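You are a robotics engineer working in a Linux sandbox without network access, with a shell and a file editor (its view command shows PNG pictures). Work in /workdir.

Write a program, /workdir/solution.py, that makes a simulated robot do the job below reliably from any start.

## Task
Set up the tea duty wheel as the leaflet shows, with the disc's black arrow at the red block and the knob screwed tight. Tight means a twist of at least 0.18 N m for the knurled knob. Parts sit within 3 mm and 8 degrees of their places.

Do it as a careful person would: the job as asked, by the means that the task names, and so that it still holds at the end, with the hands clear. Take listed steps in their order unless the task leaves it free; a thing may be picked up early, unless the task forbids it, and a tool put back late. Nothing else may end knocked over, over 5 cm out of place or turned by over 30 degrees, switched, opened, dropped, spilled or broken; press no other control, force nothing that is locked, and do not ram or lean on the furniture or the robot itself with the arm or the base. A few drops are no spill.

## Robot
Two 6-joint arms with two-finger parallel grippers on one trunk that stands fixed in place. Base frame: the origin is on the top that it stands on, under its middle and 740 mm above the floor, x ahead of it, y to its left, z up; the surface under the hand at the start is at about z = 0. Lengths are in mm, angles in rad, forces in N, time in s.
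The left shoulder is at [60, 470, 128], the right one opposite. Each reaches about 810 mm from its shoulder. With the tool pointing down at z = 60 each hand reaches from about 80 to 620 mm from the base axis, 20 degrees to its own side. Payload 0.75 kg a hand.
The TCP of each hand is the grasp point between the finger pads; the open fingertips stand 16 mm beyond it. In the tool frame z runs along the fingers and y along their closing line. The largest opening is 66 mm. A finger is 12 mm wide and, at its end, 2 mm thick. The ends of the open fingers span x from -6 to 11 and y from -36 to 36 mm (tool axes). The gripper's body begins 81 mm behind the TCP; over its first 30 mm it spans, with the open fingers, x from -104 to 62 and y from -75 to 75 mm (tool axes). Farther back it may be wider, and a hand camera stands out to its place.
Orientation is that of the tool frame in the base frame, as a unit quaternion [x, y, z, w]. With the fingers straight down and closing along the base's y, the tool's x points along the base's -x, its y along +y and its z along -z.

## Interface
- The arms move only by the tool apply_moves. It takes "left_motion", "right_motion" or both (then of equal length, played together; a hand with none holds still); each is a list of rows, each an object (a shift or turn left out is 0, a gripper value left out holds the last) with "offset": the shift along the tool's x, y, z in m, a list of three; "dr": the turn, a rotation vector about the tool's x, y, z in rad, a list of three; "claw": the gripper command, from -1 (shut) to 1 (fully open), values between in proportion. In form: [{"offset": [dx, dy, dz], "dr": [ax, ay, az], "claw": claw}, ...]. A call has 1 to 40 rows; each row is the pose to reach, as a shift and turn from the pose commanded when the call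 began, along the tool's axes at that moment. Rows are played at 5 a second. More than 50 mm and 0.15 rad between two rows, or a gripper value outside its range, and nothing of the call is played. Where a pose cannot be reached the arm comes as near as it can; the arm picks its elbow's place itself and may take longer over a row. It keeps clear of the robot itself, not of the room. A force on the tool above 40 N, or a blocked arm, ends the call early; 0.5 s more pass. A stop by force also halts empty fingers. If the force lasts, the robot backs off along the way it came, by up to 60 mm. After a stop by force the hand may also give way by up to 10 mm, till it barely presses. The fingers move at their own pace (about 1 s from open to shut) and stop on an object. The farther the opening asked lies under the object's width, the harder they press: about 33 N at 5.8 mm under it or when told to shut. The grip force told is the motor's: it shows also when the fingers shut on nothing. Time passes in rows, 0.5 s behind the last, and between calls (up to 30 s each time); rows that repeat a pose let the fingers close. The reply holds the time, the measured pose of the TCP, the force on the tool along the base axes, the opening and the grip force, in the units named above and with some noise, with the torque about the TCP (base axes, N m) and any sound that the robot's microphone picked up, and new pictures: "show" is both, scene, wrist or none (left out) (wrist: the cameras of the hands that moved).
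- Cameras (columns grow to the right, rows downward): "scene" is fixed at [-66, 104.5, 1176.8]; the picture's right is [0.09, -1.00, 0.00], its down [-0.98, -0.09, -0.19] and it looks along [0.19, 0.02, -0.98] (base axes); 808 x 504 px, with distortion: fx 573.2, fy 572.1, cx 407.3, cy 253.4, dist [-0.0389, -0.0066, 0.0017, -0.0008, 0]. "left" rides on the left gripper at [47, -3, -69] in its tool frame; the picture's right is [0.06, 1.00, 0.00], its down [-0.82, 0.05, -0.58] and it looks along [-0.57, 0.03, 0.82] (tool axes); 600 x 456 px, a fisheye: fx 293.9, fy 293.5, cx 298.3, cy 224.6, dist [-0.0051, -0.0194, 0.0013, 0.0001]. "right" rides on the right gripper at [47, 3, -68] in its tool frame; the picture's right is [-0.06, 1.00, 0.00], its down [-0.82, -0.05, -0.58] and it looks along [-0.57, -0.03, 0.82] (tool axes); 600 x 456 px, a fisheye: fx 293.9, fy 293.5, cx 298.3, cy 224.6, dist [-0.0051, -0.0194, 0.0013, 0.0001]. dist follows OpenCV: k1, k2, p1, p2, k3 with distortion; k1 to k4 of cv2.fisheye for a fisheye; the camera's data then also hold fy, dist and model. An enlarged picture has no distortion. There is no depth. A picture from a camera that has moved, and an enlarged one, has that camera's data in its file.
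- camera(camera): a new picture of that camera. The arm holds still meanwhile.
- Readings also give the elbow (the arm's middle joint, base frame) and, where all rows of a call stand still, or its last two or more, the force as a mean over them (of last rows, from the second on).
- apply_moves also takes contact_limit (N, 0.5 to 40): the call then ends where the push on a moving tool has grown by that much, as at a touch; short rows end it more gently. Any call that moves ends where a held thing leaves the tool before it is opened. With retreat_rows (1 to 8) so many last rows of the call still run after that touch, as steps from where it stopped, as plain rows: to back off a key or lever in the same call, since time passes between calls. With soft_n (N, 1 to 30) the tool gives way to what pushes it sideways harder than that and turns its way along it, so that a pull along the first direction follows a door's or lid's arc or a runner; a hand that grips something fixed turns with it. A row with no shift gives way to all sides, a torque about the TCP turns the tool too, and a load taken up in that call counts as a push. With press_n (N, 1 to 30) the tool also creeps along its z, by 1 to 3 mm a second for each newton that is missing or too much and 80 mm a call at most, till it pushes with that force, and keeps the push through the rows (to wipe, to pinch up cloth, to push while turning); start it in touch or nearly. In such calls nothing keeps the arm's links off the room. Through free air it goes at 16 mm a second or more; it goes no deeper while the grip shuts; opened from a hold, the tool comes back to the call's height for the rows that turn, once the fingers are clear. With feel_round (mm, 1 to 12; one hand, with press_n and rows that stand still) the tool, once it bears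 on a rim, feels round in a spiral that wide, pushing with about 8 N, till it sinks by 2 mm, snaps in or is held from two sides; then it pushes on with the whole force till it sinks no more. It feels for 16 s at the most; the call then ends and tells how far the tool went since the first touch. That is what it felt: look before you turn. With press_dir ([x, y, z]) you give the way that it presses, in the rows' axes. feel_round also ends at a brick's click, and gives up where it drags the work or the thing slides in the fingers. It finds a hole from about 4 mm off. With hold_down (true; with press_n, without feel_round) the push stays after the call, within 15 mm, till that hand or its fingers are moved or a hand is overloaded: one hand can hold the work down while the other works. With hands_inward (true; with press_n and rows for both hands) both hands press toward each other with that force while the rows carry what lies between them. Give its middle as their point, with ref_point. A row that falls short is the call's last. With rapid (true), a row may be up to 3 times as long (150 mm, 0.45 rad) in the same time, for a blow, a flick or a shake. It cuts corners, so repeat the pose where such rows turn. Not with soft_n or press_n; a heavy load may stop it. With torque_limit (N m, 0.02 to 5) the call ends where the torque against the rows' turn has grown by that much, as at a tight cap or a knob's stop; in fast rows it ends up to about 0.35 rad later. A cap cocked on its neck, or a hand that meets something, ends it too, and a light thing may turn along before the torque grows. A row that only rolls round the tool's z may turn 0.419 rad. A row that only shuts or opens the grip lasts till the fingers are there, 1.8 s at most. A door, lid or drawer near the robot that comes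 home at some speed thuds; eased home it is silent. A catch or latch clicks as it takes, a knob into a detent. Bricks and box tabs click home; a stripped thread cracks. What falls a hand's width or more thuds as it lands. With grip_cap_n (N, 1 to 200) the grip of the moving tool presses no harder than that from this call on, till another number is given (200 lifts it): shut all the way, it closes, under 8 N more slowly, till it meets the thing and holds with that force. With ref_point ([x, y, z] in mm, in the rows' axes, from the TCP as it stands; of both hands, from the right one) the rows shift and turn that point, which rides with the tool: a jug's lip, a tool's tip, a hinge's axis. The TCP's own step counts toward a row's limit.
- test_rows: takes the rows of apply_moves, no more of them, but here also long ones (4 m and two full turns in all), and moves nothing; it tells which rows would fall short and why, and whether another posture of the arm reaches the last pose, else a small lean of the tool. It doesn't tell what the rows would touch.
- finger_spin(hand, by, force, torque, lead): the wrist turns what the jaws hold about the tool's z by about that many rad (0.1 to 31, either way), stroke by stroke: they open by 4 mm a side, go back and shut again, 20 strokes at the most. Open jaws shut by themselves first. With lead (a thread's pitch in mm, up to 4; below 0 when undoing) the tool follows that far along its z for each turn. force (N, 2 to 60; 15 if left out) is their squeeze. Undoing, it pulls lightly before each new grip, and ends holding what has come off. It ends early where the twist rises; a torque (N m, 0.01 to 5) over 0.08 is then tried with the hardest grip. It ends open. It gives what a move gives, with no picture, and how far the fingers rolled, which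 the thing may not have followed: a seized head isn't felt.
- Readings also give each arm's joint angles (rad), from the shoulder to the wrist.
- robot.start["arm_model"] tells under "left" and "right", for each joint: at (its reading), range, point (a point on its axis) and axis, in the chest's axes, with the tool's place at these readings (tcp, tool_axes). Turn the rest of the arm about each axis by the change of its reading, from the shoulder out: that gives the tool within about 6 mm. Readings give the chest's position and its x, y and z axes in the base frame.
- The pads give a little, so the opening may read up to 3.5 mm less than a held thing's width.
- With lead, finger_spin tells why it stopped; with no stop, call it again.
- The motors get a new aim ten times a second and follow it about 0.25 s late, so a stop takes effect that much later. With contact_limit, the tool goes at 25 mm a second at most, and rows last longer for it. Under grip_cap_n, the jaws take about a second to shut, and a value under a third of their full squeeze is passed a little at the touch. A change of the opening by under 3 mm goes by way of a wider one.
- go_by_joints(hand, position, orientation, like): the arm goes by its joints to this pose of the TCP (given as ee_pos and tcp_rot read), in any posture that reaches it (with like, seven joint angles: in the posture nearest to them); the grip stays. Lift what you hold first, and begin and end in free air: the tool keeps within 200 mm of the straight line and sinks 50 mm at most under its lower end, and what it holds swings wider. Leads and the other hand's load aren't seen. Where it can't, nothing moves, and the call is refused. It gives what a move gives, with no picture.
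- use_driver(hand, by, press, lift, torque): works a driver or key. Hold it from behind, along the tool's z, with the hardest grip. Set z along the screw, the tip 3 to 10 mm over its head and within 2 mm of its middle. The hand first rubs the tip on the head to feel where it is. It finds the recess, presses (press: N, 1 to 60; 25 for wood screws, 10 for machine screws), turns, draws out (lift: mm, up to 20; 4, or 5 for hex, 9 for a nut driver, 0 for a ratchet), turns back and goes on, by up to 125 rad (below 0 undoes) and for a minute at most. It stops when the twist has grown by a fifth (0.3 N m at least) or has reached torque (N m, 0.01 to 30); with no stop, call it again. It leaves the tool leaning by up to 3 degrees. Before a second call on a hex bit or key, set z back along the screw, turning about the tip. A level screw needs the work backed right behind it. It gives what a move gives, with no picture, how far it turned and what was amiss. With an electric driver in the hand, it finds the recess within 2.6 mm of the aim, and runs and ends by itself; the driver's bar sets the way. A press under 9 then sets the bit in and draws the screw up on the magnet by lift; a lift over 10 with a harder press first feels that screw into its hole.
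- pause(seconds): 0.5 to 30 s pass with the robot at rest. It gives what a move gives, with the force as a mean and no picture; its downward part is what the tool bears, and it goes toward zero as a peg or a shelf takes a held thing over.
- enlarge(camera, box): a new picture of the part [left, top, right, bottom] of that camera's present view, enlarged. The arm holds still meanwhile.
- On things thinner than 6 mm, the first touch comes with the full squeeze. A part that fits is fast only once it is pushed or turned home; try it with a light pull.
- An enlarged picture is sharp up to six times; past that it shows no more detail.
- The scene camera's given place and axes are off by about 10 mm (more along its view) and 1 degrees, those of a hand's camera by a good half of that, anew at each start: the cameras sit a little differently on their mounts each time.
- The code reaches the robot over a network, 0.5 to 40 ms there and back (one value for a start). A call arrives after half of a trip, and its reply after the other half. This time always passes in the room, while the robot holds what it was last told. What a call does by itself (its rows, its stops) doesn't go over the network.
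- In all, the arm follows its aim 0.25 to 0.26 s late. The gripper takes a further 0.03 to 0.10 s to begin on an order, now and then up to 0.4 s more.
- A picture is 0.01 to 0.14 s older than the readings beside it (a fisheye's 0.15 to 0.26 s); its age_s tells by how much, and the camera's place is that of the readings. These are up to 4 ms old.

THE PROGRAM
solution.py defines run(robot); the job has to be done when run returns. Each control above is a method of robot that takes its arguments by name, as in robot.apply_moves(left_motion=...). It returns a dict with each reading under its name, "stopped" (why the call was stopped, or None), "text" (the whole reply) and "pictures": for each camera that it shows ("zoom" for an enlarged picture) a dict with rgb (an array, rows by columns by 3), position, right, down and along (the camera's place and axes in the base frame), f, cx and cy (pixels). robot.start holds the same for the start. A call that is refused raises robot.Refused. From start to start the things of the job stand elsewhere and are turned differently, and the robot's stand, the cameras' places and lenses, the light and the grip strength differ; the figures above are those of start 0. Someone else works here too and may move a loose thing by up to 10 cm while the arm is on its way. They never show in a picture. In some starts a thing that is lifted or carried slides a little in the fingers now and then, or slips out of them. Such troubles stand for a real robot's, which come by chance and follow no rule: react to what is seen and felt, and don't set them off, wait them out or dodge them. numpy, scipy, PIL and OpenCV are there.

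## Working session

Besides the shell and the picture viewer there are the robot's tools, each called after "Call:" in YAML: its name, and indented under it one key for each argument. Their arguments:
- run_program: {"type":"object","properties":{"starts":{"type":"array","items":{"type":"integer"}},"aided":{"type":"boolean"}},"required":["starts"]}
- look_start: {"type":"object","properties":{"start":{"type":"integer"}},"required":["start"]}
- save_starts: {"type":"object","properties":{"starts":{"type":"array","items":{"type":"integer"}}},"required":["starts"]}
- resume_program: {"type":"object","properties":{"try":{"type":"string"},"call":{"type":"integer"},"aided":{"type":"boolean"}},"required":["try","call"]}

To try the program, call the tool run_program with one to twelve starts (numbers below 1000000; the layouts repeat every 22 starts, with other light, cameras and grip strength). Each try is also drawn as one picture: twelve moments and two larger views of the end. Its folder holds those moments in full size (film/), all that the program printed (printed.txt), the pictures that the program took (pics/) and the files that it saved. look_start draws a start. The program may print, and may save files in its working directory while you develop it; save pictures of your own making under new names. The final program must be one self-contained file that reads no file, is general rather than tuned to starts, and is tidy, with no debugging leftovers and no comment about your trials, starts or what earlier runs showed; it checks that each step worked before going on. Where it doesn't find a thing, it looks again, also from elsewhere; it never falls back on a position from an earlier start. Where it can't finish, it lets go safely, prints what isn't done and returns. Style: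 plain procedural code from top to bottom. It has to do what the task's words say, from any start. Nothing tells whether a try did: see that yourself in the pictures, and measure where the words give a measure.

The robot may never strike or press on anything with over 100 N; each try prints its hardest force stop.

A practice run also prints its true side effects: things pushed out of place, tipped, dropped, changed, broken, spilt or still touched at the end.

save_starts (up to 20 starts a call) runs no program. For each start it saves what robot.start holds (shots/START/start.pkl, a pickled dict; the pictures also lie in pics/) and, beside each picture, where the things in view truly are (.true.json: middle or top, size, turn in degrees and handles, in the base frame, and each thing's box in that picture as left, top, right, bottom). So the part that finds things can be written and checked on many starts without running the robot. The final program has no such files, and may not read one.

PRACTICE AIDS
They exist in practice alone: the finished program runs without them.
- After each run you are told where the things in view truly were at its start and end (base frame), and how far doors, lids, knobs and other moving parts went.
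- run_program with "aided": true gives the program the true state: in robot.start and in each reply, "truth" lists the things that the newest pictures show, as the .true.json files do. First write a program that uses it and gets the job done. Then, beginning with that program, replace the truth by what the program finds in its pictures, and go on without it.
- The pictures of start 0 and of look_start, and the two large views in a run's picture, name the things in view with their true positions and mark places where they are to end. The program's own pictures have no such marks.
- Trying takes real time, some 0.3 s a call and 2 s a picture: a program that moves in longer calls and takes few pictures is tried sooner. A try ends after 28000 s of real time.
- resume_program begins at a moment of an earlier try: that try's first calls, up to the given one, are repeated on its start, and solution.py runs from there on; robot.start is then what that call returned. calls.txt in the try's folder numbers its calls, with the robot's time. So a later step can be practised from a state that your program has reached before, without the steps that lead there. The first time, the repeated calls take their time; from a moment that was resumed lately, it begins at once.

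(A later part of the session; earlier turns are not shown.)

```bash
cd /workdir; ls; wc -l src/*.py; cat mk
```

```text
dev
mk
pics
py
runs
shots
solution.py
src
start0
  202 src/a_head.py
  194 src/b_motion.py
  405 src/c_view.py
  314 src/d_find.py
  145 src/e_plan.py
  212 src/f_handle.py
  149 src/g_main.py
 1621 total
#!/bin/bash
# ./mk [extra files]: dev build
cd /workdir; cat src/*.py dev/hook.py "$@" > solution.py; python3 -m pyflakes solution.py 2>/dev/null; python3 -c "import ast;ast.parse(open('solution.py').read())"
```

```bash
cd /workdir; cat src/a_head.py src/b_motion.py
```

```text
"""Set up the tea duty wheel: six name blocks, spacer, disc, washer and knob.

Each arm first calibrates itself and its hand camera on the wheel base. Parts are found in the hand
cameras' pictures by fitting their outlines, and are measured again in the fingers before they go in.
Poses are 4 x 4 matrices in the base frame; lengths are in mm.
"""
from itertools import product
from types import SimpleNamespace

import cv2
import numpy as np
from numpy.linalg import inv, norm
from scipy.ndimage import gaussian_filter1d
from scipy.optimize import least_squares
from scipy.spatial.transform import Rotation

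DEG = np.pi / 180
X, Y, Z = np.eye(3)

# The leaflet: pockets counter-clockwise from the one nearest the robot, and the order of the steps.
POCKET_ORDER = ["red", "yellow", "green", "blue", "purple", "orange"]
BLOCK_STEPS = ["green", "yellow", "red", "orange", "purple", "blue"]
POST_STEPS = ["spacer", "disc", "washer", "knob"]
RINGS = ["spacer", "washer", "knob"]

# The base has its origin in the middle of its top face, a part in the middle of its body.
BOARD_TOP = 10.0
BASE_TOP = 26.0
BASE_RADIUS = 105.0
BASE_CHAMFER = 2.1
POST_HEIGHT = 49.0
POCKET_CORNERS = np.array([[63.4, -17.6, 0], [94.3, -26.5, 0], [94.3, 26.5, 0], [63.4, 17.6, 0]])
POCKET_MIDDLE = 78.85
POCKET_DEPTH = 8.0
BLOCK_HEIGHT = 25.0
BLOCK_CORNERS = np.array([[x, y, z] for z in (12.5, -11.2) for x, y in [(-26, -15), (26, -15), (17.3, 15), (-17.3, 15)]])
BLOCK_FACES = np.array([[0, 1, 2, 3], [7, 6, 5, 4], [1, 0, 4, 5], [2, 1, 5, 6], [3, 2, 6, 7], [0, 3, 7, 4]])
BLOCK_NORMALS = np.array([Z, -Z, -Y, [0.96, 0.28, 0], Y, [-0.96, 0.28, 0]])
ROUND_PARTS = {"spacer": (16.0, 10.0), "disc": (18.0, 18.0), "washer": (12.0, 9.0), "knob": (12.3, 17.0)}
HOLE_RADIUS = 4.4
KNOB_BOSS = (7.0, 5.0)
DISC_RADIUS = 58.0
DISC_FACE = -3.0
ARROW_POINTS = np.array([[x, y * (54 - x), DISC_FACE] for x in range(41, 52, 2) for y in (-0.5, 0, 0.5)])
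THREAD_PITCH = 1.25
LEAFLET_SIDE = 170.0
LEAFLET_TOP = 280.0

# Hue and its tolerance in degrees, and the least saturation; the board's colour is log R/G and log B/G.
COLOURS = {"red": (1, 11, 0.18), "orange": (25, 13, 0.33), "yellow": (56, 16, 0.29), "green": (125, 25, 0.18),
           "blue": (217, 25, 0.17), "purple": (272, 22, 0.22), "washer": (337, 21, 0.12)}
WOOD_SATURATION = 0.52
BOARD_CHROMA = np.array([-0.27, 0.0])

WIDEST_OPENING = 66.0
FINGER_TIP = np.array([3.0, 0, 16.2])
APPROACH = 45.0
WRIST_SWING = 2.6
TIGHT_TWIST = 0.23
FIRM_PUSH = 22.0
SLACK = np.array([1, 4, 4, 1, 2, 1]) / 1000
JOINTS = [0, 1, 3, 4, 5, 6]


class Setback(Exception):
    """A step went wrong and has to be taken up again."""


# ---------------------------------------------------------------- geometry

def pose(rotation=np.eye(3), position=(0, 0, 0)):
    """A pose, or a stack of poses, from rotation matrices and positions."""
    result = np.zeros(np.broadcast_shapes(np.shape(rotation)[:-2], np.shape(position)[:-1]) + (4, 4))
    result[..., :3, :3] = rotation
    result[..., :3, 3] = position
    result[..., 3, 3] = 1
    return result


def shift(vector):
    return pose(position=vector)


def turn(vector):
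    return pose(Rotation.from_rotvec(vector).as_matrix())


def align(start, end):
    """The shortest turn that takes one direction to another."""
    axis = np.cross(start, end)
    return turn(unit(axis) * np.arctan2(norm(axis), start @ end))


def nudge(step):
    """The pose given by a rotation vector followed by a position."""
    return shift(step[..., 3:]) @ turn(step[..., :3])


def difference(start, end):
    """Rotation vector and position of one pose in the frame of another."""
    change = inv(start) @ end
    return np.r_[Rotation.from_matrix(change[:3, :3]).as_rotvec(), change[:3, 3]]


def transform(frame, points):
    return np.asarray(points) @ np.swapaxes(frame[..., :3, :3], -1, -2) + frame[..., None, :3, 3]


def unit(vectors):
    return vectors / (norm(vectors, axis=-1, keepdims=True) + 1e-9)


def wrap(angle, period=2 * np.pi):
    return (angle + period / 2) % period - period / 2


def heading(frame):
    return np.arctan2(frame[1, 0], frame[0, 0])


def tilt(frame):
    return np.arccos(np.clip(frame[..., 2, 2], -1, 1))


def circle(radius, height, count=16):
    angles = np.arange(count) * 2 * np.pi / count
    return np.c_[radius * np.cos(angles), radius * np.sin(angles), np.full(count, height)]


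def hand_down(position, yaw, pitch=0.0, roll=0.0):
    """A tool pose with the fingers down; at zero yaw they close along the base's y."""
    return shift(position) @ turn(Z * yaw) @ turn(Y * (np.pi + pitch)) @ turn(X * roll)


# ---------------------------------------------------------------- kinematics

def forward(arm, joints, with_jacobian=False):
    frame, points, axes = np.eye(4), [], []
    for point, axis, angle in zip(arm.joint_points, arm.joint_axes, joints - arm.joints_at):
        points.append(transform(frame, [point])[0])
        axes.append(frame[:3, :3] @ axis)
        rotation = cv2.Rodrigues(axis * angle)[0]
        frame = frame @ pose(rotation, point - rotation @ point)
    tool = frame @ arm.tool_at
    if with_jacobian:
        return tool, np.hstack([axes, np.cross(axes, tool[:3, 3] - np.array(points))]).T
    return tool


def inverse(arm, tool):
    """The elbow-up joint angles for a tool pose."""
    wrist = tool[:3, 3] - 200 * tool[:3, 2] - arm.joint_points[0]
    azimuth, yaw = np.arctan2(wrist[1], wrist[0]), np.arctan2(-tool[0, 1], tool[1, 1])
    sense = arm.joint_axes[0, 2]
    joints = np.array([azimuth * sense, 0.3, 1.4, 0, 1.5, (azimuth - yaw) * sense])
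    for _ in range(30):
        reached, jacobian = forward(arm, joints, True)
        error = (difference(reached, tool).reshape(2, 3) @ reached[:3, :3].T).ravel()
        step = np.linalg.lstsq(jacobian, error, rcond=None)[0]
        joints += step * min(1, 0.4 / (abs(step).max() + 1e-9))
        if abs(step).max() < 1e-6:
            break
    return wrap(joints)


def tool_pose(arm):
    """Where the tool truly is: the reading, corrected by the calibrated joint offsets."""
    return forward(arm, arm.joints + arm.offsets)


def joints_for(arm, tool):
    """The joint readings at which the tool truly has this pose."""
    return wrap(inverse(arm, tool) - arm.offsets)


def read_pose(reply, side):
    return pose(Rotation.from_quat(reply[side + "_tcp_rot"]).as_matrix(), reply[side + "_ee_pos"])


def camera_pose(picture):
    axes = np.array([picture["right"], picture["down"], picture["along"]], float).T
    return pose(Rotation.from_matrix(axes).as_matrix(), picture["position"])


def make_arm(robot, side, world):
    start = robot.start
    model, chest = start["arm_model"][side], np.array(start["chest position"])
    tool_axes = Rotation.from_matrix(np.array(model["tool_axes"]).T).as_matrix()
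    given_mount = inv(read_pose(start, side)) @ camera_pose(start["pictures"][side])
    arm = SimpleNamespace(
        robot=robot, world=world, side=side, sign=1 if side == "left" else -1,
        joint_points=np.array(model["point"])[JOINTS] + chest, joint_axes=unit(np.array(model["axis"])[JOINTS]),
        joints_at=np.array(model["at"])[JOINTS], limits=np.array(model["range"])[JOINTS],
        tool_at=pose(tool_axes, model["tcp"] + chest), lens=start["pictures"][side],
        given_mount=given_mount, mount=given_mount, offsets=np.zeros(6), calibrated=False,
        wrist_sense=np.sign(np.array(model["axis"][-1]) @ tool_axes[:, 2]), cast=np.zeros(3, np.float32),
        holding=None, shut=False)
    take_readings(arm, start)
    lose_aim(arm)
    return arm


# ---------------------------------------------------------------- moving an arm

def lead(arm, joints, directions):
    """How far the soft joints must be aimed beyond these readings, against weight and friction."""
    tool = forward(arm, joints)
    reach = norm((tool[:3, 3] - 200 * tool[:3, 2] - arm.joint_points[0])[:2]) / 1000 - 0.4
    friction = np.array([2, 12 + 30 * reach, 7, 2.5, 3, 3])
    return (0.85 * friction * directions - np.eye(6)[1] * (9 + 56 * reach)) / 1000


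def rows_for(arm, aims):
    start, spin, rows = forward(arm, arm.aim), np.zeros(3), []
    for aim in aims:
        step = difference(start, forward(arm, aim))
        spin = min(step[:3], step[:3] - 2 * np.pi * unit(step[:3]), key=lambda option: norm(option - spin))
        rows.append({"dr": spin.tolist(), "offset": (step[3:] / 1000).tolist()})
    return rows


def aims_for(arm, path):
    """The aims that lead the arm through these joint readings, and the ways its joints last turn."""
    aims, previous, directions = [], arm.joints, arm.directions
    for joints in path:
        turning = abs(joints - previous) > SLACK
        directions, previous = np.where(turning, np.sign(joints - previous), directions), np.where(turning, joints, previous)
        aims.append(joints + arm.extra_lead + lead(arm, joints, directions))
    return aims, directions


def take_readings(arm, reply):
    arm.joints = inverse(arm, read_pose(reply, arm.side))
    arm.opening = reply[arm.side + "_gripper_width"]


def lose_aim(arm):
    """After a call that ended in its own way, take the aim to be where the arm rests."""
    arm.directions, arm.extra_lead = np.zeros(6), np.zeros(6)
    arm.aim = arm.joints + lead(arm, arm.joints, arm.directions)


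def follow(arm, path, touching=False):
    """Move through these joint readings. A touching move ends at a firm push; a free one corrects later aims."""
    aims, arm.directions = aims_for(arm, path)
    steps = [arm.aim]
    for aim in aims:
        change = difference(forward(arm, steps[-1]), forward(arm, aim))
        count = int(max(abs(aim - steps[-1]).max() / 0.125, norm(change[:3]) / 0.13, norm(change[3:]) / 35)) + 1
        steps += list(np.linspace(steps[-1], aim, count + 1)[1:])
    steps = steps[1:] + [steps[-1]] * 3
    limit = {"contact_limit": FIRM_PUSH} if touching else {}
    for first in range(0, len(steps), 24):
        chunk = steps[first:first + 24]
        reply = arm.robot.apply_moves(**{arm.side + "_motion": rows_for(arm, chunk)}, **limit)
        take_readings(arm, reply)
        arm.aim = chunk[-1]
        if touching and reply["stopped"] and "left the tool" not in reply["stopped"]:
            arm.aim = arm.joints
            break
        if reply["stopped"] or "out of reach" in reply["text"]:
            lose_aim(arm)
            raise Setback(f"the {arm.side} arm stopped: {reply['stopped'] or 'out of reach'}")
    if not touching:
        arm.extra_lead = arm.extra_lead + (path[-1] - arm.joints) / 2


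def line_path(arm, start, end, stride=8):
    change = difference(start, end)
    count = int(max(norm(change[3:]) / stride, norm(change[:3]) / 0.1)) + 1
    return [joints_for(arm, start @ nudge(change * (step + 1) / count)) for step in range(count)]


def glide(arm, goal, touching=False):
    follow(arm, line_path(arm, tool_pose(arm), goal, 3 if touching else 8), touching)


def rise(arm, height):
    glide(arm, shift(Z * height) @ tool_pose(arm))


def wrist_angle(arm):
    return arm.joints[5] * arm.wrist_sense


def roll(arm, angle, step, **limit):
    """Turn the hand clockwise about its axis; returns whether the twist has reached the limit."""
    count = int(abs(angle) / step) + 1
    rows = [{"dr": [0, 0, float(angle * min(row, count) / count)]} for row in range(1, count + 3)]
    reply = arm.robot.apply_moves(**{arm.side + "_motion": rows}, **limit)
    take_readings(arm, reply)
    arm.aim = arm.aim + np.eye(6)[5] * angle * arm.wrist_sense
    if reply["stopped"] or "out of reach" in reply["text"]:
        arm.aim = arm.joints
        if "torque" not in (reply["stopped"] or ""):
            raise Setback(f"the {arm.side} wrist stopped: {reply['stopped'] or 'out of reach'}")
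    return bool(reply["stopped"])


def in_range(arm, tool, least_elbow=0.45):
    joints = joints_for(arm, tool)
    return (joints[2] > least_elbow and (joints > arm.limits[:, 0] + 0.07).all() and (joints < arm.limits[:, 1] - 0.07).all()
            and abs(joints[3]) < 1.5 and norm(difference(forward(arm, joints + arm.offsets), tool)) < 0.01)


def hand_points(opening):
    """Points on the fingers and on the underside of the gripper's body, in the tool frame."""
    fingers = [[x, side * (opening / 2 + y), z] for side in (-1, 1) for front, back, thickness, z in
               [(9, -2, 2, 16.2), (11, -6, 8, 5), (13, -12, 16, -10), (18, -20, 32, -40)]
               for x in (front, back) for y in (0, thickness)]
    body = [[x, y, -76] for x in (-104, -50, 0, 62) for y in (-60, 0, 60)] + [[0, -75, -76], [0, 75, -76], [55, 0, -58]]
    return np.array(fingers + body, float)


def lifted_clear(arm, tool):
    """The pose, raised if need be until hand and load pass over everything on the table."""
    points, radius = hand_points(arm.opening), 35
    if arm.holding:
        points = np.vstack([points, transform(arm.holding.pose, body_points(arm.holding.name))])
        radius = DISC_RADIUS if arm.holding.name == "disc" else radius
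    gap = norm((transform(tool, [FINGER_TIP])[0] - arm.world.base[:3, 3])[:2]) - radius
    floor = np.interp(gap, [17, 42], [100, 66])
    return shift(Z * max(0, floor - transform(tool, points)[:, 2].min())) @ tool


def sweep_path(arm, start, end):
    """From one pose to another by the joints, over the things on the table."""
    first, last = joints_for(arm, start) + arm.offsets, joints_for(arm, end) + arm.offsets
    count = int(max(norm(end[:3, 3] - start[:3, 3]) / 25, abs(last - first).max() / 0.12)) + 1
    poses = []
    for share in np.linspace(0, 1, count + 1):
        tool = forward(arm, first + (last - first) * share)
        tool[2, 3] = start[2, 3] + (end[2, 3] - start[2, 3]) * share
        poses.append(lifted_clear(arm, tool))
    if not all(in_range(arm, tool, 0.33) for tool in poses[1:]):
        return None
    return line_path(arm, start, poses[0]) + [joints_for(arm, tool) for tool in poses[1:]] + line_path(arm, poses[-1], end)


def home_pose(arm):
    return hand_down([290, 240 * arm.sign, 190], -45 * DEG * arm.sign)


def permitted(arm, path):
    """Whether the robot itself would play this path to its end."""
    aims = aims_for(arm, path)[0]
    tested = [aims[round(k)] for k in np.linspace(0, len(aims) - 1, min(len(aims), 40))]
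    return "every row is in reach" in arm.robot.test_rows(**{arm.side + "_motion": rows_for(arm, tested)})["text"]


def route(arm, goal, beyond=None):
    """A path to the goal, from which the straight way on to a pose beyond is open too; else None."""
    ends = [goal] if beyond is None else [goal, beyond]
    if not all(in_range(arm, end) for end in ends):
        return None
    for stops in ([tool_pose(arm), goal], [tool_pose(arm), home_pose(arm), goal]):
        legs = [sweep_path(arm, start, end) for start, end in zip(stops, stops[1:])]
        if None not in legs and permitted(arm, sum(legs, []) + line_path(arm, goal, ends[-1])):
            return sum(legs, [])
    return None


def travel(arm, goals):
    """Go to the first of these poses that can be reached, and return it."""
    for goal in goals:
        path = route(arm, goal)
        if path:
            follow(arm, path)
            return goal
    raise Setback(f"the {arm.side} arm finds no way to where it should go")


def park(arm):
    travel(arm, [hand_down([290, y * arm.sign, 290], -20 * DEG * arm.sign) for y in (400, 350)])


def other_arm(arm):
    return next(other for other in arm.world.arms if other is not arm)


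def bring_into_play(arm):
    """Only one arm at a time works over the board."""
    if arm.world.active is not arm:
        park(arm.world.active)
    arm.world.active = arm


def set_opening(arm, opening):
    claw = float(np.clip(2 * opening / WIDEST_OPENING - 1, -1, 1))
    reply = arm.robot.apply_moves(**{arm.side + "_motion": [{"claw": claw}] * 3})
    take_readings(arm, reply)
    arm.shut = opening == 0
    if reply["stopped"]:
        lose_aim(arm)
```

```bash
cd /workdir; cat src/c_view.py
```

```text
# ---------------------------------------------------------------- pictures

def posed(arm, view):
    """The view with the true poses of tool and camera, as the arm's calibration has them."""
    tool = forward(arm, view.joints + arm.offsets)
    return SimpleNamespace(**{**vars(view), "tool": tool, "camera": tool @ arm.mount})


def make_view(arm, picture):
    """A picture as a pinhole view with logarithmic colours; free marks the pixels that show the table."""
    rgb, focal, centre = picture["rgb"], picture["f"], (picture["cx"], picture["cy"])
    valid = np.ones(rgb.shape[:2], np.uint8)
    if picture.get("model") == "fisheye":
        valid = cv2.circle(valid * 0, (round(centre[0]), round(centre[1])), 292, 1, -1)
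        lens = np.array([[focal, 0, centre[0]], [0, picture["fy"], centre[1]], [0, 0, 1]])
        centre = (480, 370)
        pinhole = np.array([[focal, 0, centre[0]], [0, focal, centre[1]], [0, 0, 1]])
        maps = cv2.fisheye.initUndistortRectifyMap(
            lens, np.array(picture["dist"], float), np.eye(3), pinhole, (960, 560), cv2.CV_32FC1)
        rgb = cv2.remap(rgb, *maps, cv2.INTER_CUBIC, borderMode=cv2.BORDER_REPLICATE)
        valid = cv2.remap(valid, *maps, cv2.INTER_NEAREST)
    view = posed(arm, SimpleNamespace(image=np.log(rgb.astype(np.float32) + 8) - arm.cast, focal=focal,
                                       centre=np.array(centre), joints=arm.joints, free=valid))
    fingers = [transform(view.tool, finger_points(arm.opening, side)) for side in (-1, 1)]
    return without(view, fingers, 1.0 if arm.calibrated else 8.0)


def hold_still(arm):
    """Pictures are older than the readings, so the arm must have come to rest."""
    take_readings(arm, arm.robot.pause(seconds=0.5))


def take_view(arm):
    hold_still(arm)
    return make_view(arm, arm.robot.camera(camera=arm.side)["pictures"][arm.side])


def take_closeup(arm, point, radius):
    """An enlarged view of what lies within the radius of a point."""
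    hold_still(arm)
    lens = arm.lens
    seen = transform(inv(tool_pose(arm) @ arm.mount), [point])[0]
    middle = lens["f"] * np.arctan2(norm(seen[:2]), seen[2]) * unit(seen[:2]) + [lens["cx"], lens["cy"]]
    size = np.array(lens["rgb"].shape[1::-1])
    half = np.clip(lens["f"] * radius / norm(seen), 50, 200)
    middle = np.clip(middle, half, size - half)
    box = [int(value) for value in np.r_[middle - half, middle + half]]
    return make_view(arm, arm.robot.enlarge(camera=arm.side, box=box)["pictures"]["zoom"])


def finger_points(opening, side):
    """Corners of the convex hull of one finger, in the tool frame."""
    corners = np.array([[8.8, 0, 16.2], [-1.8, 0, 16.2], [8.8, 1.5, 16.2], [-26, 6, -52], [18, 28, -34], [0, 70, -45]])
    return (corners + Y * opening / 2) * [1, side, 1]


def project(view, points):
    seen = transform(inv(view.camera), points)
    return view.focal * seen[..., :2] / np.maximum(seen[..., 2:], 1.0) + view.centre


def pixels_per_mm(view, point):
    return view.focal / max(transform(inv(view.camera), [point])[0, 2], 30)


def sample(image, pixels):
    grid = np.ascontiguousarray(pixels, np.float32).reshape(len(pixels), -1, 2)
    values = cv2.remap(image, grid, None, cv2.INTER_LINEAR)
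    return values.reshape(pixels.shape[:-1] + image.shape[2:])


def without(view, bodies, margin=1.5):
    """The view with the pixels left out that these convex bodies cover."""
    free = view.free.copy()
    for body in bodies:
        grown = (body[:, None] + margin * np.vstack([np.eye(3), -np.eye(3)])).reshape(-1, 3)
        if transform(inv(view.camera), grown)[:, 2].max() > 10:
            cv2.fillConvexPoly(free, cv2.convexHull(project(view, grown).round().astype(np.int32)), 0)
    return SimpleNamespace(**{**vars(view), "free": free})


def chroma(image):
    return image[..., [0, 2]] - image[..., 1:2]


# ---------------------------------------------------------------- outlines of the things

BRIGHTER = np.full(3, 1 / 3)
REDDER = np.array([1.0, -1, 0])
ANY_CHANGE = np.zeros(3)


def edges_between(start, end, spacing, contrast):
    """Rows of point, direction and contrast along a line.

    The contrast weighs the colour channels on the line's left against those on its right.
    """
    steps = np.linspace(0, 1, int(norm(end - start) / spacing) + 2)[1:-1]
    return np.array([np.r_[start + (end - start) * step, unit(end - start), contrast] for step in steps])


def edges_round(radius, height, count, contrast):
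    outward = circle(1, 0, count)
    return np.hstack([circle(radius, height, count), np.cross(Z, outward), np.tile(contrast, (count, 1))])


def pocket_edges(index):
    corners = transform(turn(Z * index * 60 * DEG), POCKET_CORNERS)
    return np.vstack([edges_between(corners[k - 1], corners[k], 2.5, -BRIGHTER) for k in range(4)])


POCKET_EDGES = [pocket_edges(index) for index in range(6)]


def seat(name):
    """Where a part belongs, in the frame of the base."""
    if name in POCKET_ORDER:
        return (turn(Z * POCKET_ORDER.index(name) * 60 * DEG) @ shift([POCKET_MIDDLE, 0, BLOCK_HEIGHT / 2 - POCKET_DEPTH])
                @ turn(Z * 90 * DEG))
    heights = [ROUND_PARTS[part][1] for part in POST_STEPS[:POST_STEPS.index(name) + 1]]
    return shift(Z * (sum(heights) - heights[-1] / 2))


def behind_parts(points, eye, placed):
    """Which points of the base the placed parts hide from the eye."""
    hidden = np.zeros(len(points), bool)
    for name in placed:
        body = transform(seat(name), body_points(name))
        heights = np.linspace(max(body[:, 2].min(), 0), body[:, 2].max(), 5)
        shares = (heights - points[:, 2:]) / (eye[2] - points[:, 2:])
        x, y, _ = transform(inv(seat(name)), points[:, None] + shares[..., None] * (eye - points)[:, None]).T
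        if name in POCKET_ORDER:
            inside = (abs(y) < 16.5) & (abs(x) < 23.2 - 0.29 * y)
        else:
            inside = np.hypot(x, y) < norm(body[:, :2], axis=1).max() + 1.5
        hidden |= (inside.T & (shares > 0)).any(1)
    return hidden


def base_edges(eye, placed):
    """The rim and the mouths of the empty pockets, as seen from the eye; in a full wheel, the blocks' tops."""
    rim = edges_round(BASE_RADIUS - BASE_CHAMFER, 0, 180, REDDER)
    outward = unit(rim[:, :3])
    chamfer_seen = ((eye - rim[:, :3]) * (outward + Z)).sum(1) > 0
    rim[:, :3] += chamfer_seen[:, None] * (outward - Z) * BASE_CHAMFER
    wall_seen = ((eye - rim[:, :3]) * outward).sum(1) > 0
    pockets = [edges for edges, name in zip(POCKET_EDGES, POCKET_ORDER) if name not in placed]
    if not pockets:
        for name in POCKET_ORDER:
            corners = transform(seat(name), BLOCK_CORNERS[:4])
            pockets += [edges_between(corners[k - 1], corners[k], 5, ANY_CHANGE) for k in range(4)]
    edges = np.vstack([rim[~wall_seen]] + pockets)
    return edges[~behind_parts(edges[:, :3], eye, placed)]


def body_points(name):
    """Corners of a part's convex hull, in its own frame."""
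    if name in POCKET_ORDER:
        return BLOCK_CORNERS
    radius, height = ROUND_PARTS[name]
    if name == "disc":
        return np.vstack([circle(radius, height / 2), circle(DISC_RADIUS, DISC_FACE), circle(DISC_RADIUS, -height / 2)])
    if name == "knob":
        return np.vstack([circle(radius, height / 2), circle(radius, KNOB_BOSS[1] - height / 2), circle(KNOB_BOSS[0], -height / 2)])
    return np.vstack([circle(radius, height / 2), circle(radius, -height / 2)])


def foot_of(name, frame):
    """The height of a part's lowest point."""
    return (frame[..., 2, :3] @ body_points(name).T).min(-1) + frame[..., 2, 3]


def face_edges(name, count):
    """The circles on top of a round part."""
    radius, height = ROUND_PARTS[name]
    edges = [edges_round(radius, height / 2, count, ANY_CHANGE), edges_round(HOLE_RADIUS, height / 2, count // 2, ANY_CHANGE)]
    if name == "disc":
        edges.append(edges_round(DISC_RADIUS, DISC_FACE, 2 * count, ANY_CHANGE))
    return np.vstack(edges)


def face_points(name, count):
    """Points on top of a round part, halfway between its hole and its rim."""
    radius, height = ROUND_PARTS[name]
    return circle((radius + HOLE_RADIUS) / 2, height / 2, count)


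def block_edges(name, eye):
    """The edges of the faces that the eye sees; on the silhouette the block's colour must end."""
    facing = (unit(eye - BLOCK_CORNERS[BLOCK_FACES].mean(1)) * BLOCK_NORMALS).sum(1)
    sides = {(face[k - 1], face[k]) for face in BLOCK_FACES[facing > 0.03] for k in range(4)}
    colour = 1.2 * np.cos((COLOURS[name][0] - np.array([0, 120, 240])) * DEG)
    return np.vstack([edges_between(BLOCK_CORNERS[a], BLOCK_CORNERS[b], 1.5, ANY_CHANGE if (b, a) in sides else colour)
                      for a, b in sorted(sides) if a < b or (b, a) not in sides])


def part_edges(name, eye):
    """The edges of a part that show from the eye, in the part's frame."""
    if name in POCKET_ORDER:
        return block_edges(name, eye)
    edges = face_edges(name, 60)
    if name in ("spacer", "washer"):
        radius, height = ROUND_PARTS[name]
        foot = edges_round(radius, -height / 2, 60, ANY_CHANGE)
        edges = np.vstack([edges, foot[(unit(eye - foot[:, :3]) * foot[:, :3] * [1, 1, 0]).sum(1) > 0.1 * radius]])
    return edges


# ---------------------------------------------------------------- fitting outlines to pictures

def find_edges(view, frame, edges, reach):
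    """Search across each edge, within reach (mm), for the best step in the picture."""
    pixels = project(view, transform(frame, edges[:, :3]))
    along = unit(project(view, transform(frame, edges[:, :3] + 0.1 * edges[:, 3:6])) - pixels)
    outward = np.c_[-along[:, 1], along[:, 0]]
    scale = pixels_per_mm(view, frame[:3, 3])
    spacing = max(0.5, reach * scale / 10)
    reach = max(2.0, reach * scale)
    count = int(reach / spacing) + 5
    across = np.arange(-count, count + 1) * spacing
    line = pixels[:, None] + across[:, None] * outward[:, None]
    patch = line[:, :, None] + np.linspace(-1, 1, 5)[:, None] * max(2, 0.6 * scale) * along[:, None, None]
    slope = -gaussian_filter1d(sample(view.image, patch).mean(2), 1.6, axis=1, order=1)
    signed = edges[:, 6:].any(1)
    strength = np.where(signed[:, None], np.einsum("nsc,nc->ns", slope, edges[:, 6:]), norm(slope, axis=2) / 2)
    free = sample(view.free, line) > 0
    peaks = (strength >= np.roll(strength, 1, 1)) & (strength > np.roll(strength, -1, 1)) & (abs(across) <= reach) & free
    best = np.argmax(peaks * np.sqrt(np.maximum(strength, 0)) * np.exp(-(across / reach) ** 2), 1).clip(1, 2 * count - 1)
    rows = np.arange(len(edges))
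    before, peak, after = (strength[rows, best + k] for k in (-1, 0, 1))
    offset = across[best] + spacing * np.clip((before - after) / np.minimum(2 * (before - 2 * peak + after), -1e-9), -1, 1)
    visible = free[:, count]
    weight = np.clip((peak - 0.004) / 0.015, 0, 1) * peaks[rows, best] * visible
    return SimpleNamespace(view=view, points=edges[:, :3], pixels=pixels + offset[:, None] * outward, outward=outward,
                           weight=weight, visible=visible, scale=scale)


def edge_errors(found, frame):
    """How far the found edges lie from those of the thing at this pose, in mm."""
    return np.concatenate([((project(f.view, transform(frame, f.points)) - f.pixels) * f.outward).sum(1) / f.scale
                           for f in found])


def fit_pose(views, edges_from, frame, reaches, spread=(0.3, 0.3, 0.3, 20, 20, 20)):
    """Fit a thing's pose to the views; spread is the freedom it has about the given pose, in its own axes.

    The result holds the pose, the share of the visible edges that match, and the number of those.
    """
    prior, stiffness = frame, (0.5 / np.array(spread, float)) ** 2
    for reach in reaches:
        found = [find_edges(view, frame, edges_from((inv(frame) @ view.camera)[:3, 3]), reach) for view in views]
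        weight = np.concatenate([f.weight for f in found])
        for softness in (0.5, 0.3, 0.2, 0.2):
            errors = edge_errors(found, frame)
            jacobian = np.array([edge_errors(found, frame @ nudge(1e-4 * step)) - errors for step in np.eye(6)]).T / 1e-4
            trust = weight / (1 + (errors / (softness * reach)) ** 2)
            pull = jacobian.T @ (trust * errors) + stiffness * difference(prior, frame)
            frame = frame @ nudge(-np.linalg.solve(jacobian.T @ (jacobian * trust[:, None]) + np.diag(stiffness), pull))
    limit = np.concatenate([np.full(len(f.weight), max(0.6 * reaches[-1], 0.8 / f.scale)) for f in found])
    matched = (abs(edge_errors(found, frame)) < limit) & (weight > 0.2)
    visible = sum(f.visible.sum() for f in found)
    return SimpleNamespace(pose=frame, share=matched.sum() / max(visible, 1), count=matched.sum(), found=found,
                           matched=matched, score=matched.sum() - visible / 3)


def direction_field(view, scale, tolerance):
    """Per pixel, the doubled angle of the edges nearby, as a vector that saturates with their contrast."""
    fine = max(1.0, 0.25 * scale)
    smooth = cv2.GaussianBlur(view.image, (0, 0), fine)
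    dx, dy = (cv2.Sobel(smooth, cv2.CV_32F, k, 1 - k) * fine / 8 for k in (1, 0))
    field = np.dstack([(dx * dx - dy * dy).sum(2), 2 * (dx * dy).sum(2)])
    field *= (view.free / ((dx * dx + dy * dy).sum(2) + 0.003))[..., None]
    return cv2.GaussianBlur(field, (0, 0), tolerance * scale)


def agreement(view, field, edges, frames):
    """How well the edges follow the picture's at each pose; rows without a direction are points that should be plain."""
    pixels = project(view, transform(frames, edges[:, :3]))
    along = unit(project(view, transform(frames, edges[:, :3] + 0.1 * edges[:, 3:6])) - pixels)
    seen = sample(field, pixels)
    following = seen[..., 0] * (1 - 2 * along[..., 0] ** 2) - seen[..., 1] * 2 * along[..., 0] * along[..., 1]
    plain = ~edges[:, 3:6].any(1)
    following[:, plain] = -norm(seen[:, plain], axis=2)
    return following.mean(1)


def hunt(views, edges, frames, tolerances, likelihood=lambda frames: 1, keep=150):
    """Breed the poses whose edges agree best with the views; returns them, the best first."""
    random = np.random.default_rng(0)
    size = norm(edges[:, :2], axis=1).max()
    for stage, tolerance in enumerate(tolerances):
        if stage:
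            steps = random.normal(size=(40 * keep, 6)) * tolerance * np.repeat([1.5 / size, 1], 3)
            frames = np.concatenate([frames, np.tile(frames, (40, 1, 1)) @ nudge(steps)])
        fields = [direction_field(view, pixels_per_mm(view, frames[:, :3, 3].mean(0)), tolerance) for view in views]
        scores = [sum(agreement(view, field, edges, batch) for view, field in zip(views, fields)) * likelihood(batch)
                  for batch in np.array_split(frames, len(frames) // 5000 + 1)]
        frames = frames[np.argsort(-np.concatenate(scores))[:keep]]
    return frames


def scatter(middle, extent, count, lean=0.0):
    """Poses strewn evenly through a box, turned any way about the vertical and leaning by up to the given angle."""
    random = np.random.default_rng(0)
    direction, angle = random.uniform(0, 2 * np.pi, count), random.uniform(0, lean, count)
    leans = np.c_[np.cos(direction), np.sin(direction), np.zeros(count)] * angle[:, None]
    spins = np.outer(random.uniform(0, 2 * np.pi, count), Z)
    return shift(middle + random.uniform(-1, 1, (count, 3)) * extent) @ turn(leans) @ turn(spins)


def renumbered(base, wanted_heading):
    """Of the base's six equal turns, the one nearest to the wanted heading."""
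    excess = heading(base) - wanted_heading
    return base @ turn(Z * (wrap(excess, 60 * DEG) - excess))


def hunt_base(view, middle, extent, wanted_heading, placed=()):
    """Fit the base, which is somewhere in a box."""
    rim = edges_round(BASE_RADIUS, -BASE_CHAMFER, 60, REDDER)
    frames = hunt([view], rim, scatter(middle, extent, 15000, 5 * DEG), (5, 3, 2))
    frames = (frames[:, None] @ turn(np.outer(np.arange(0, 60, 2) * DEG, Z))).reshape(-1, 4, 4)
    frames = hunt([view], base_edges(Z * 200, placed if len(placed) > 5 else ())[::3], frames, (2, 1.5, 1))
    return fit_pose([view], lambda eye: base_edges(eye, placed), renumbered(frames[0], wanted_heading),
                    (4, 2.5, 1.5, 1), (0.1, 0.1, 0.1, 20, 20, 20))


# ---------------------------------------------------------------- calibration on the base

# Shift from the base's middle (y toward the arm), then yaw (toward the arm's side), pitch and roll in degrees.
CALIBRATION_VIEWS = [(0, 0, 105, -90, 0, 0), (-10, 30, 105, 60, 0, 0), (45, 40, 120, 0, 20, 0), (-30, 60, 125, -60, -20, 0),
                     (0, 40, 125, -60, 0, 20), (20, 15, 115, -60, 0, -20), (0, 20, 95, -150, 0, 0), (0, 30, 90, -40, 0, 0),
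                     (0, 90, 170, 110, 10, 0), (10, 130, 190, -170, 5, 0)]


def solve_calibration(arms, sightings):
    """Set the joint offsets, camera mounts and base pose that explain the views; returns each view's error."""
    first = sightings[0][1].pose
    first = shift([*first[:2, 3], BASE_TOP]) @ turn(Z * heading(first))
    spread = np.r_[np.tile(np.r_[np.full(6, 2 * DEG), np.full(3, 0.4 * DEG), 4, 4, 7], 2), 1, 100, 100]
    marks = [fit.found[0].points[fit.matched][::8] for _, fit in sightings]
    targets = [project(fit.found[0].view, transform(fit.pose, points)) for (_, fit), points in zip(sightings, marks)]

    def errors(values):
        for arm, own in zip(arms, values[:24].reshape(2, 12)):
            arm.offsets, arm.mount = own[:6], arm.given_mount @ nudge(own[6:])
        base = arms[0].world.base = first @ nudge(np.r_[0, 0, values[24:], 0])
        result = []
        for (arm, fit), points, target in zip(sightings, marks, targets):
            view = posed(arm, fit.found[0].view)
            result.append((project(view, transform(base, points)) - target).ravel() / fit.found[0].scale)
        return result

    solution = least_squares(lambda values: np.concatenate(errors(values) + [values / spread]), np.zeros(27),
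                             x_scale=spread, loss="soft_l1")
    return np.array([np.sqrt(np.mean(error ** 2)) for error in errors(solution.x)])


def find_base(arm, wanted_heading, placed=()):
    """Look for the base from above, from several places if need be."""
    for x, y in [(250, 90), (330, 140), (190, 140)]:
        travel(arm, [hand_down([x, y * arm.sign, z], 0, 5 * DEG) for z in (220, 180)])
        fit = hunt_base(take_view(arm), np.array([240, 0, BASE_TOP]), [160, 160, 25], wanted_heading, placed)
        if fit.share > 0.6 and fit.count > 120:
            return fit
    raise Setback("the wheel base is not to be seen")


def balance_colours(arm, views):
    """Take the camera's colour cast from the board just beyond the base."""
    ring = circle(BASE_RADIUS + 25, BOARD_TOP - BASE_TOP, 90)
    ring = ring[ring[:, 0] > 20] + arm.world.base[:3, 3]
    pixels = [project(view, ring) for view in views]
    colours = [chroma(sample(view.image, spots))[sample(view.free, spots) > 0] for view, spots in zip(views, pixels)]
    arm.cast += np.insert(np.median(np.vstack(colours), 0) - BOARD_CHROMA, 1, 0).clip(-0.12, 0.12)


def calibrate(world):
    """The readings are some degrees off the true joints; views of the empty base tell by how much."""
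    sightings = []
    for arm in world.arms:
        bring_into_play(arm)
        first = find_base(arm, heading(world.base) if sightings else np.pi)
        world.base = first.pose
        sightings.append((arm, first))
        for x, y, z, yaw, pitch, roll in CALIBRATION_VIEWS:
            goals = [hand_down([*(first.pose[:2, 3] + [x, (y + nearer) * arm.sign]), BASE_TOP + z + 10],
                               yaw * arm.sign * DEG, pitch * DEG, roll * arm.sign * DEG) for nearer in (0, 25, 50, 75, 100)]
            goals = [goal for goal in goals if in_range(arm, goal, 0.6) and route(arm, goal)][:1]
            if goals:
                travel(arm, goals)
                fit = hunt_base(take_view(arm), first.pose[:3, 3], [45, 45, 25], heading(first.pose))
                sightings += [(arm, fit)] * bool(fit.share > 0.6 and fit.count > 120)
    while all(sum(seer is arm for seer, _ in sightings) >= 7 for arm in world.arms):
        errors = solve_calibration(world.arms, sightings)
        if errors.max() < 1.2:
            for arm in world.arms:
                arm.calibrated = True
                balance_colours(arm, [posed(arm, fit.found[0].view) for seer, fit in sightings if seer is arm])
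            return
        del sightings[np.argmax(errors)]
    for arm in world.arms:
        arm.offsets, arm.mount = np.zeros(6), arm.given_mount
    raise Setback("the views of the base do not agree")
```

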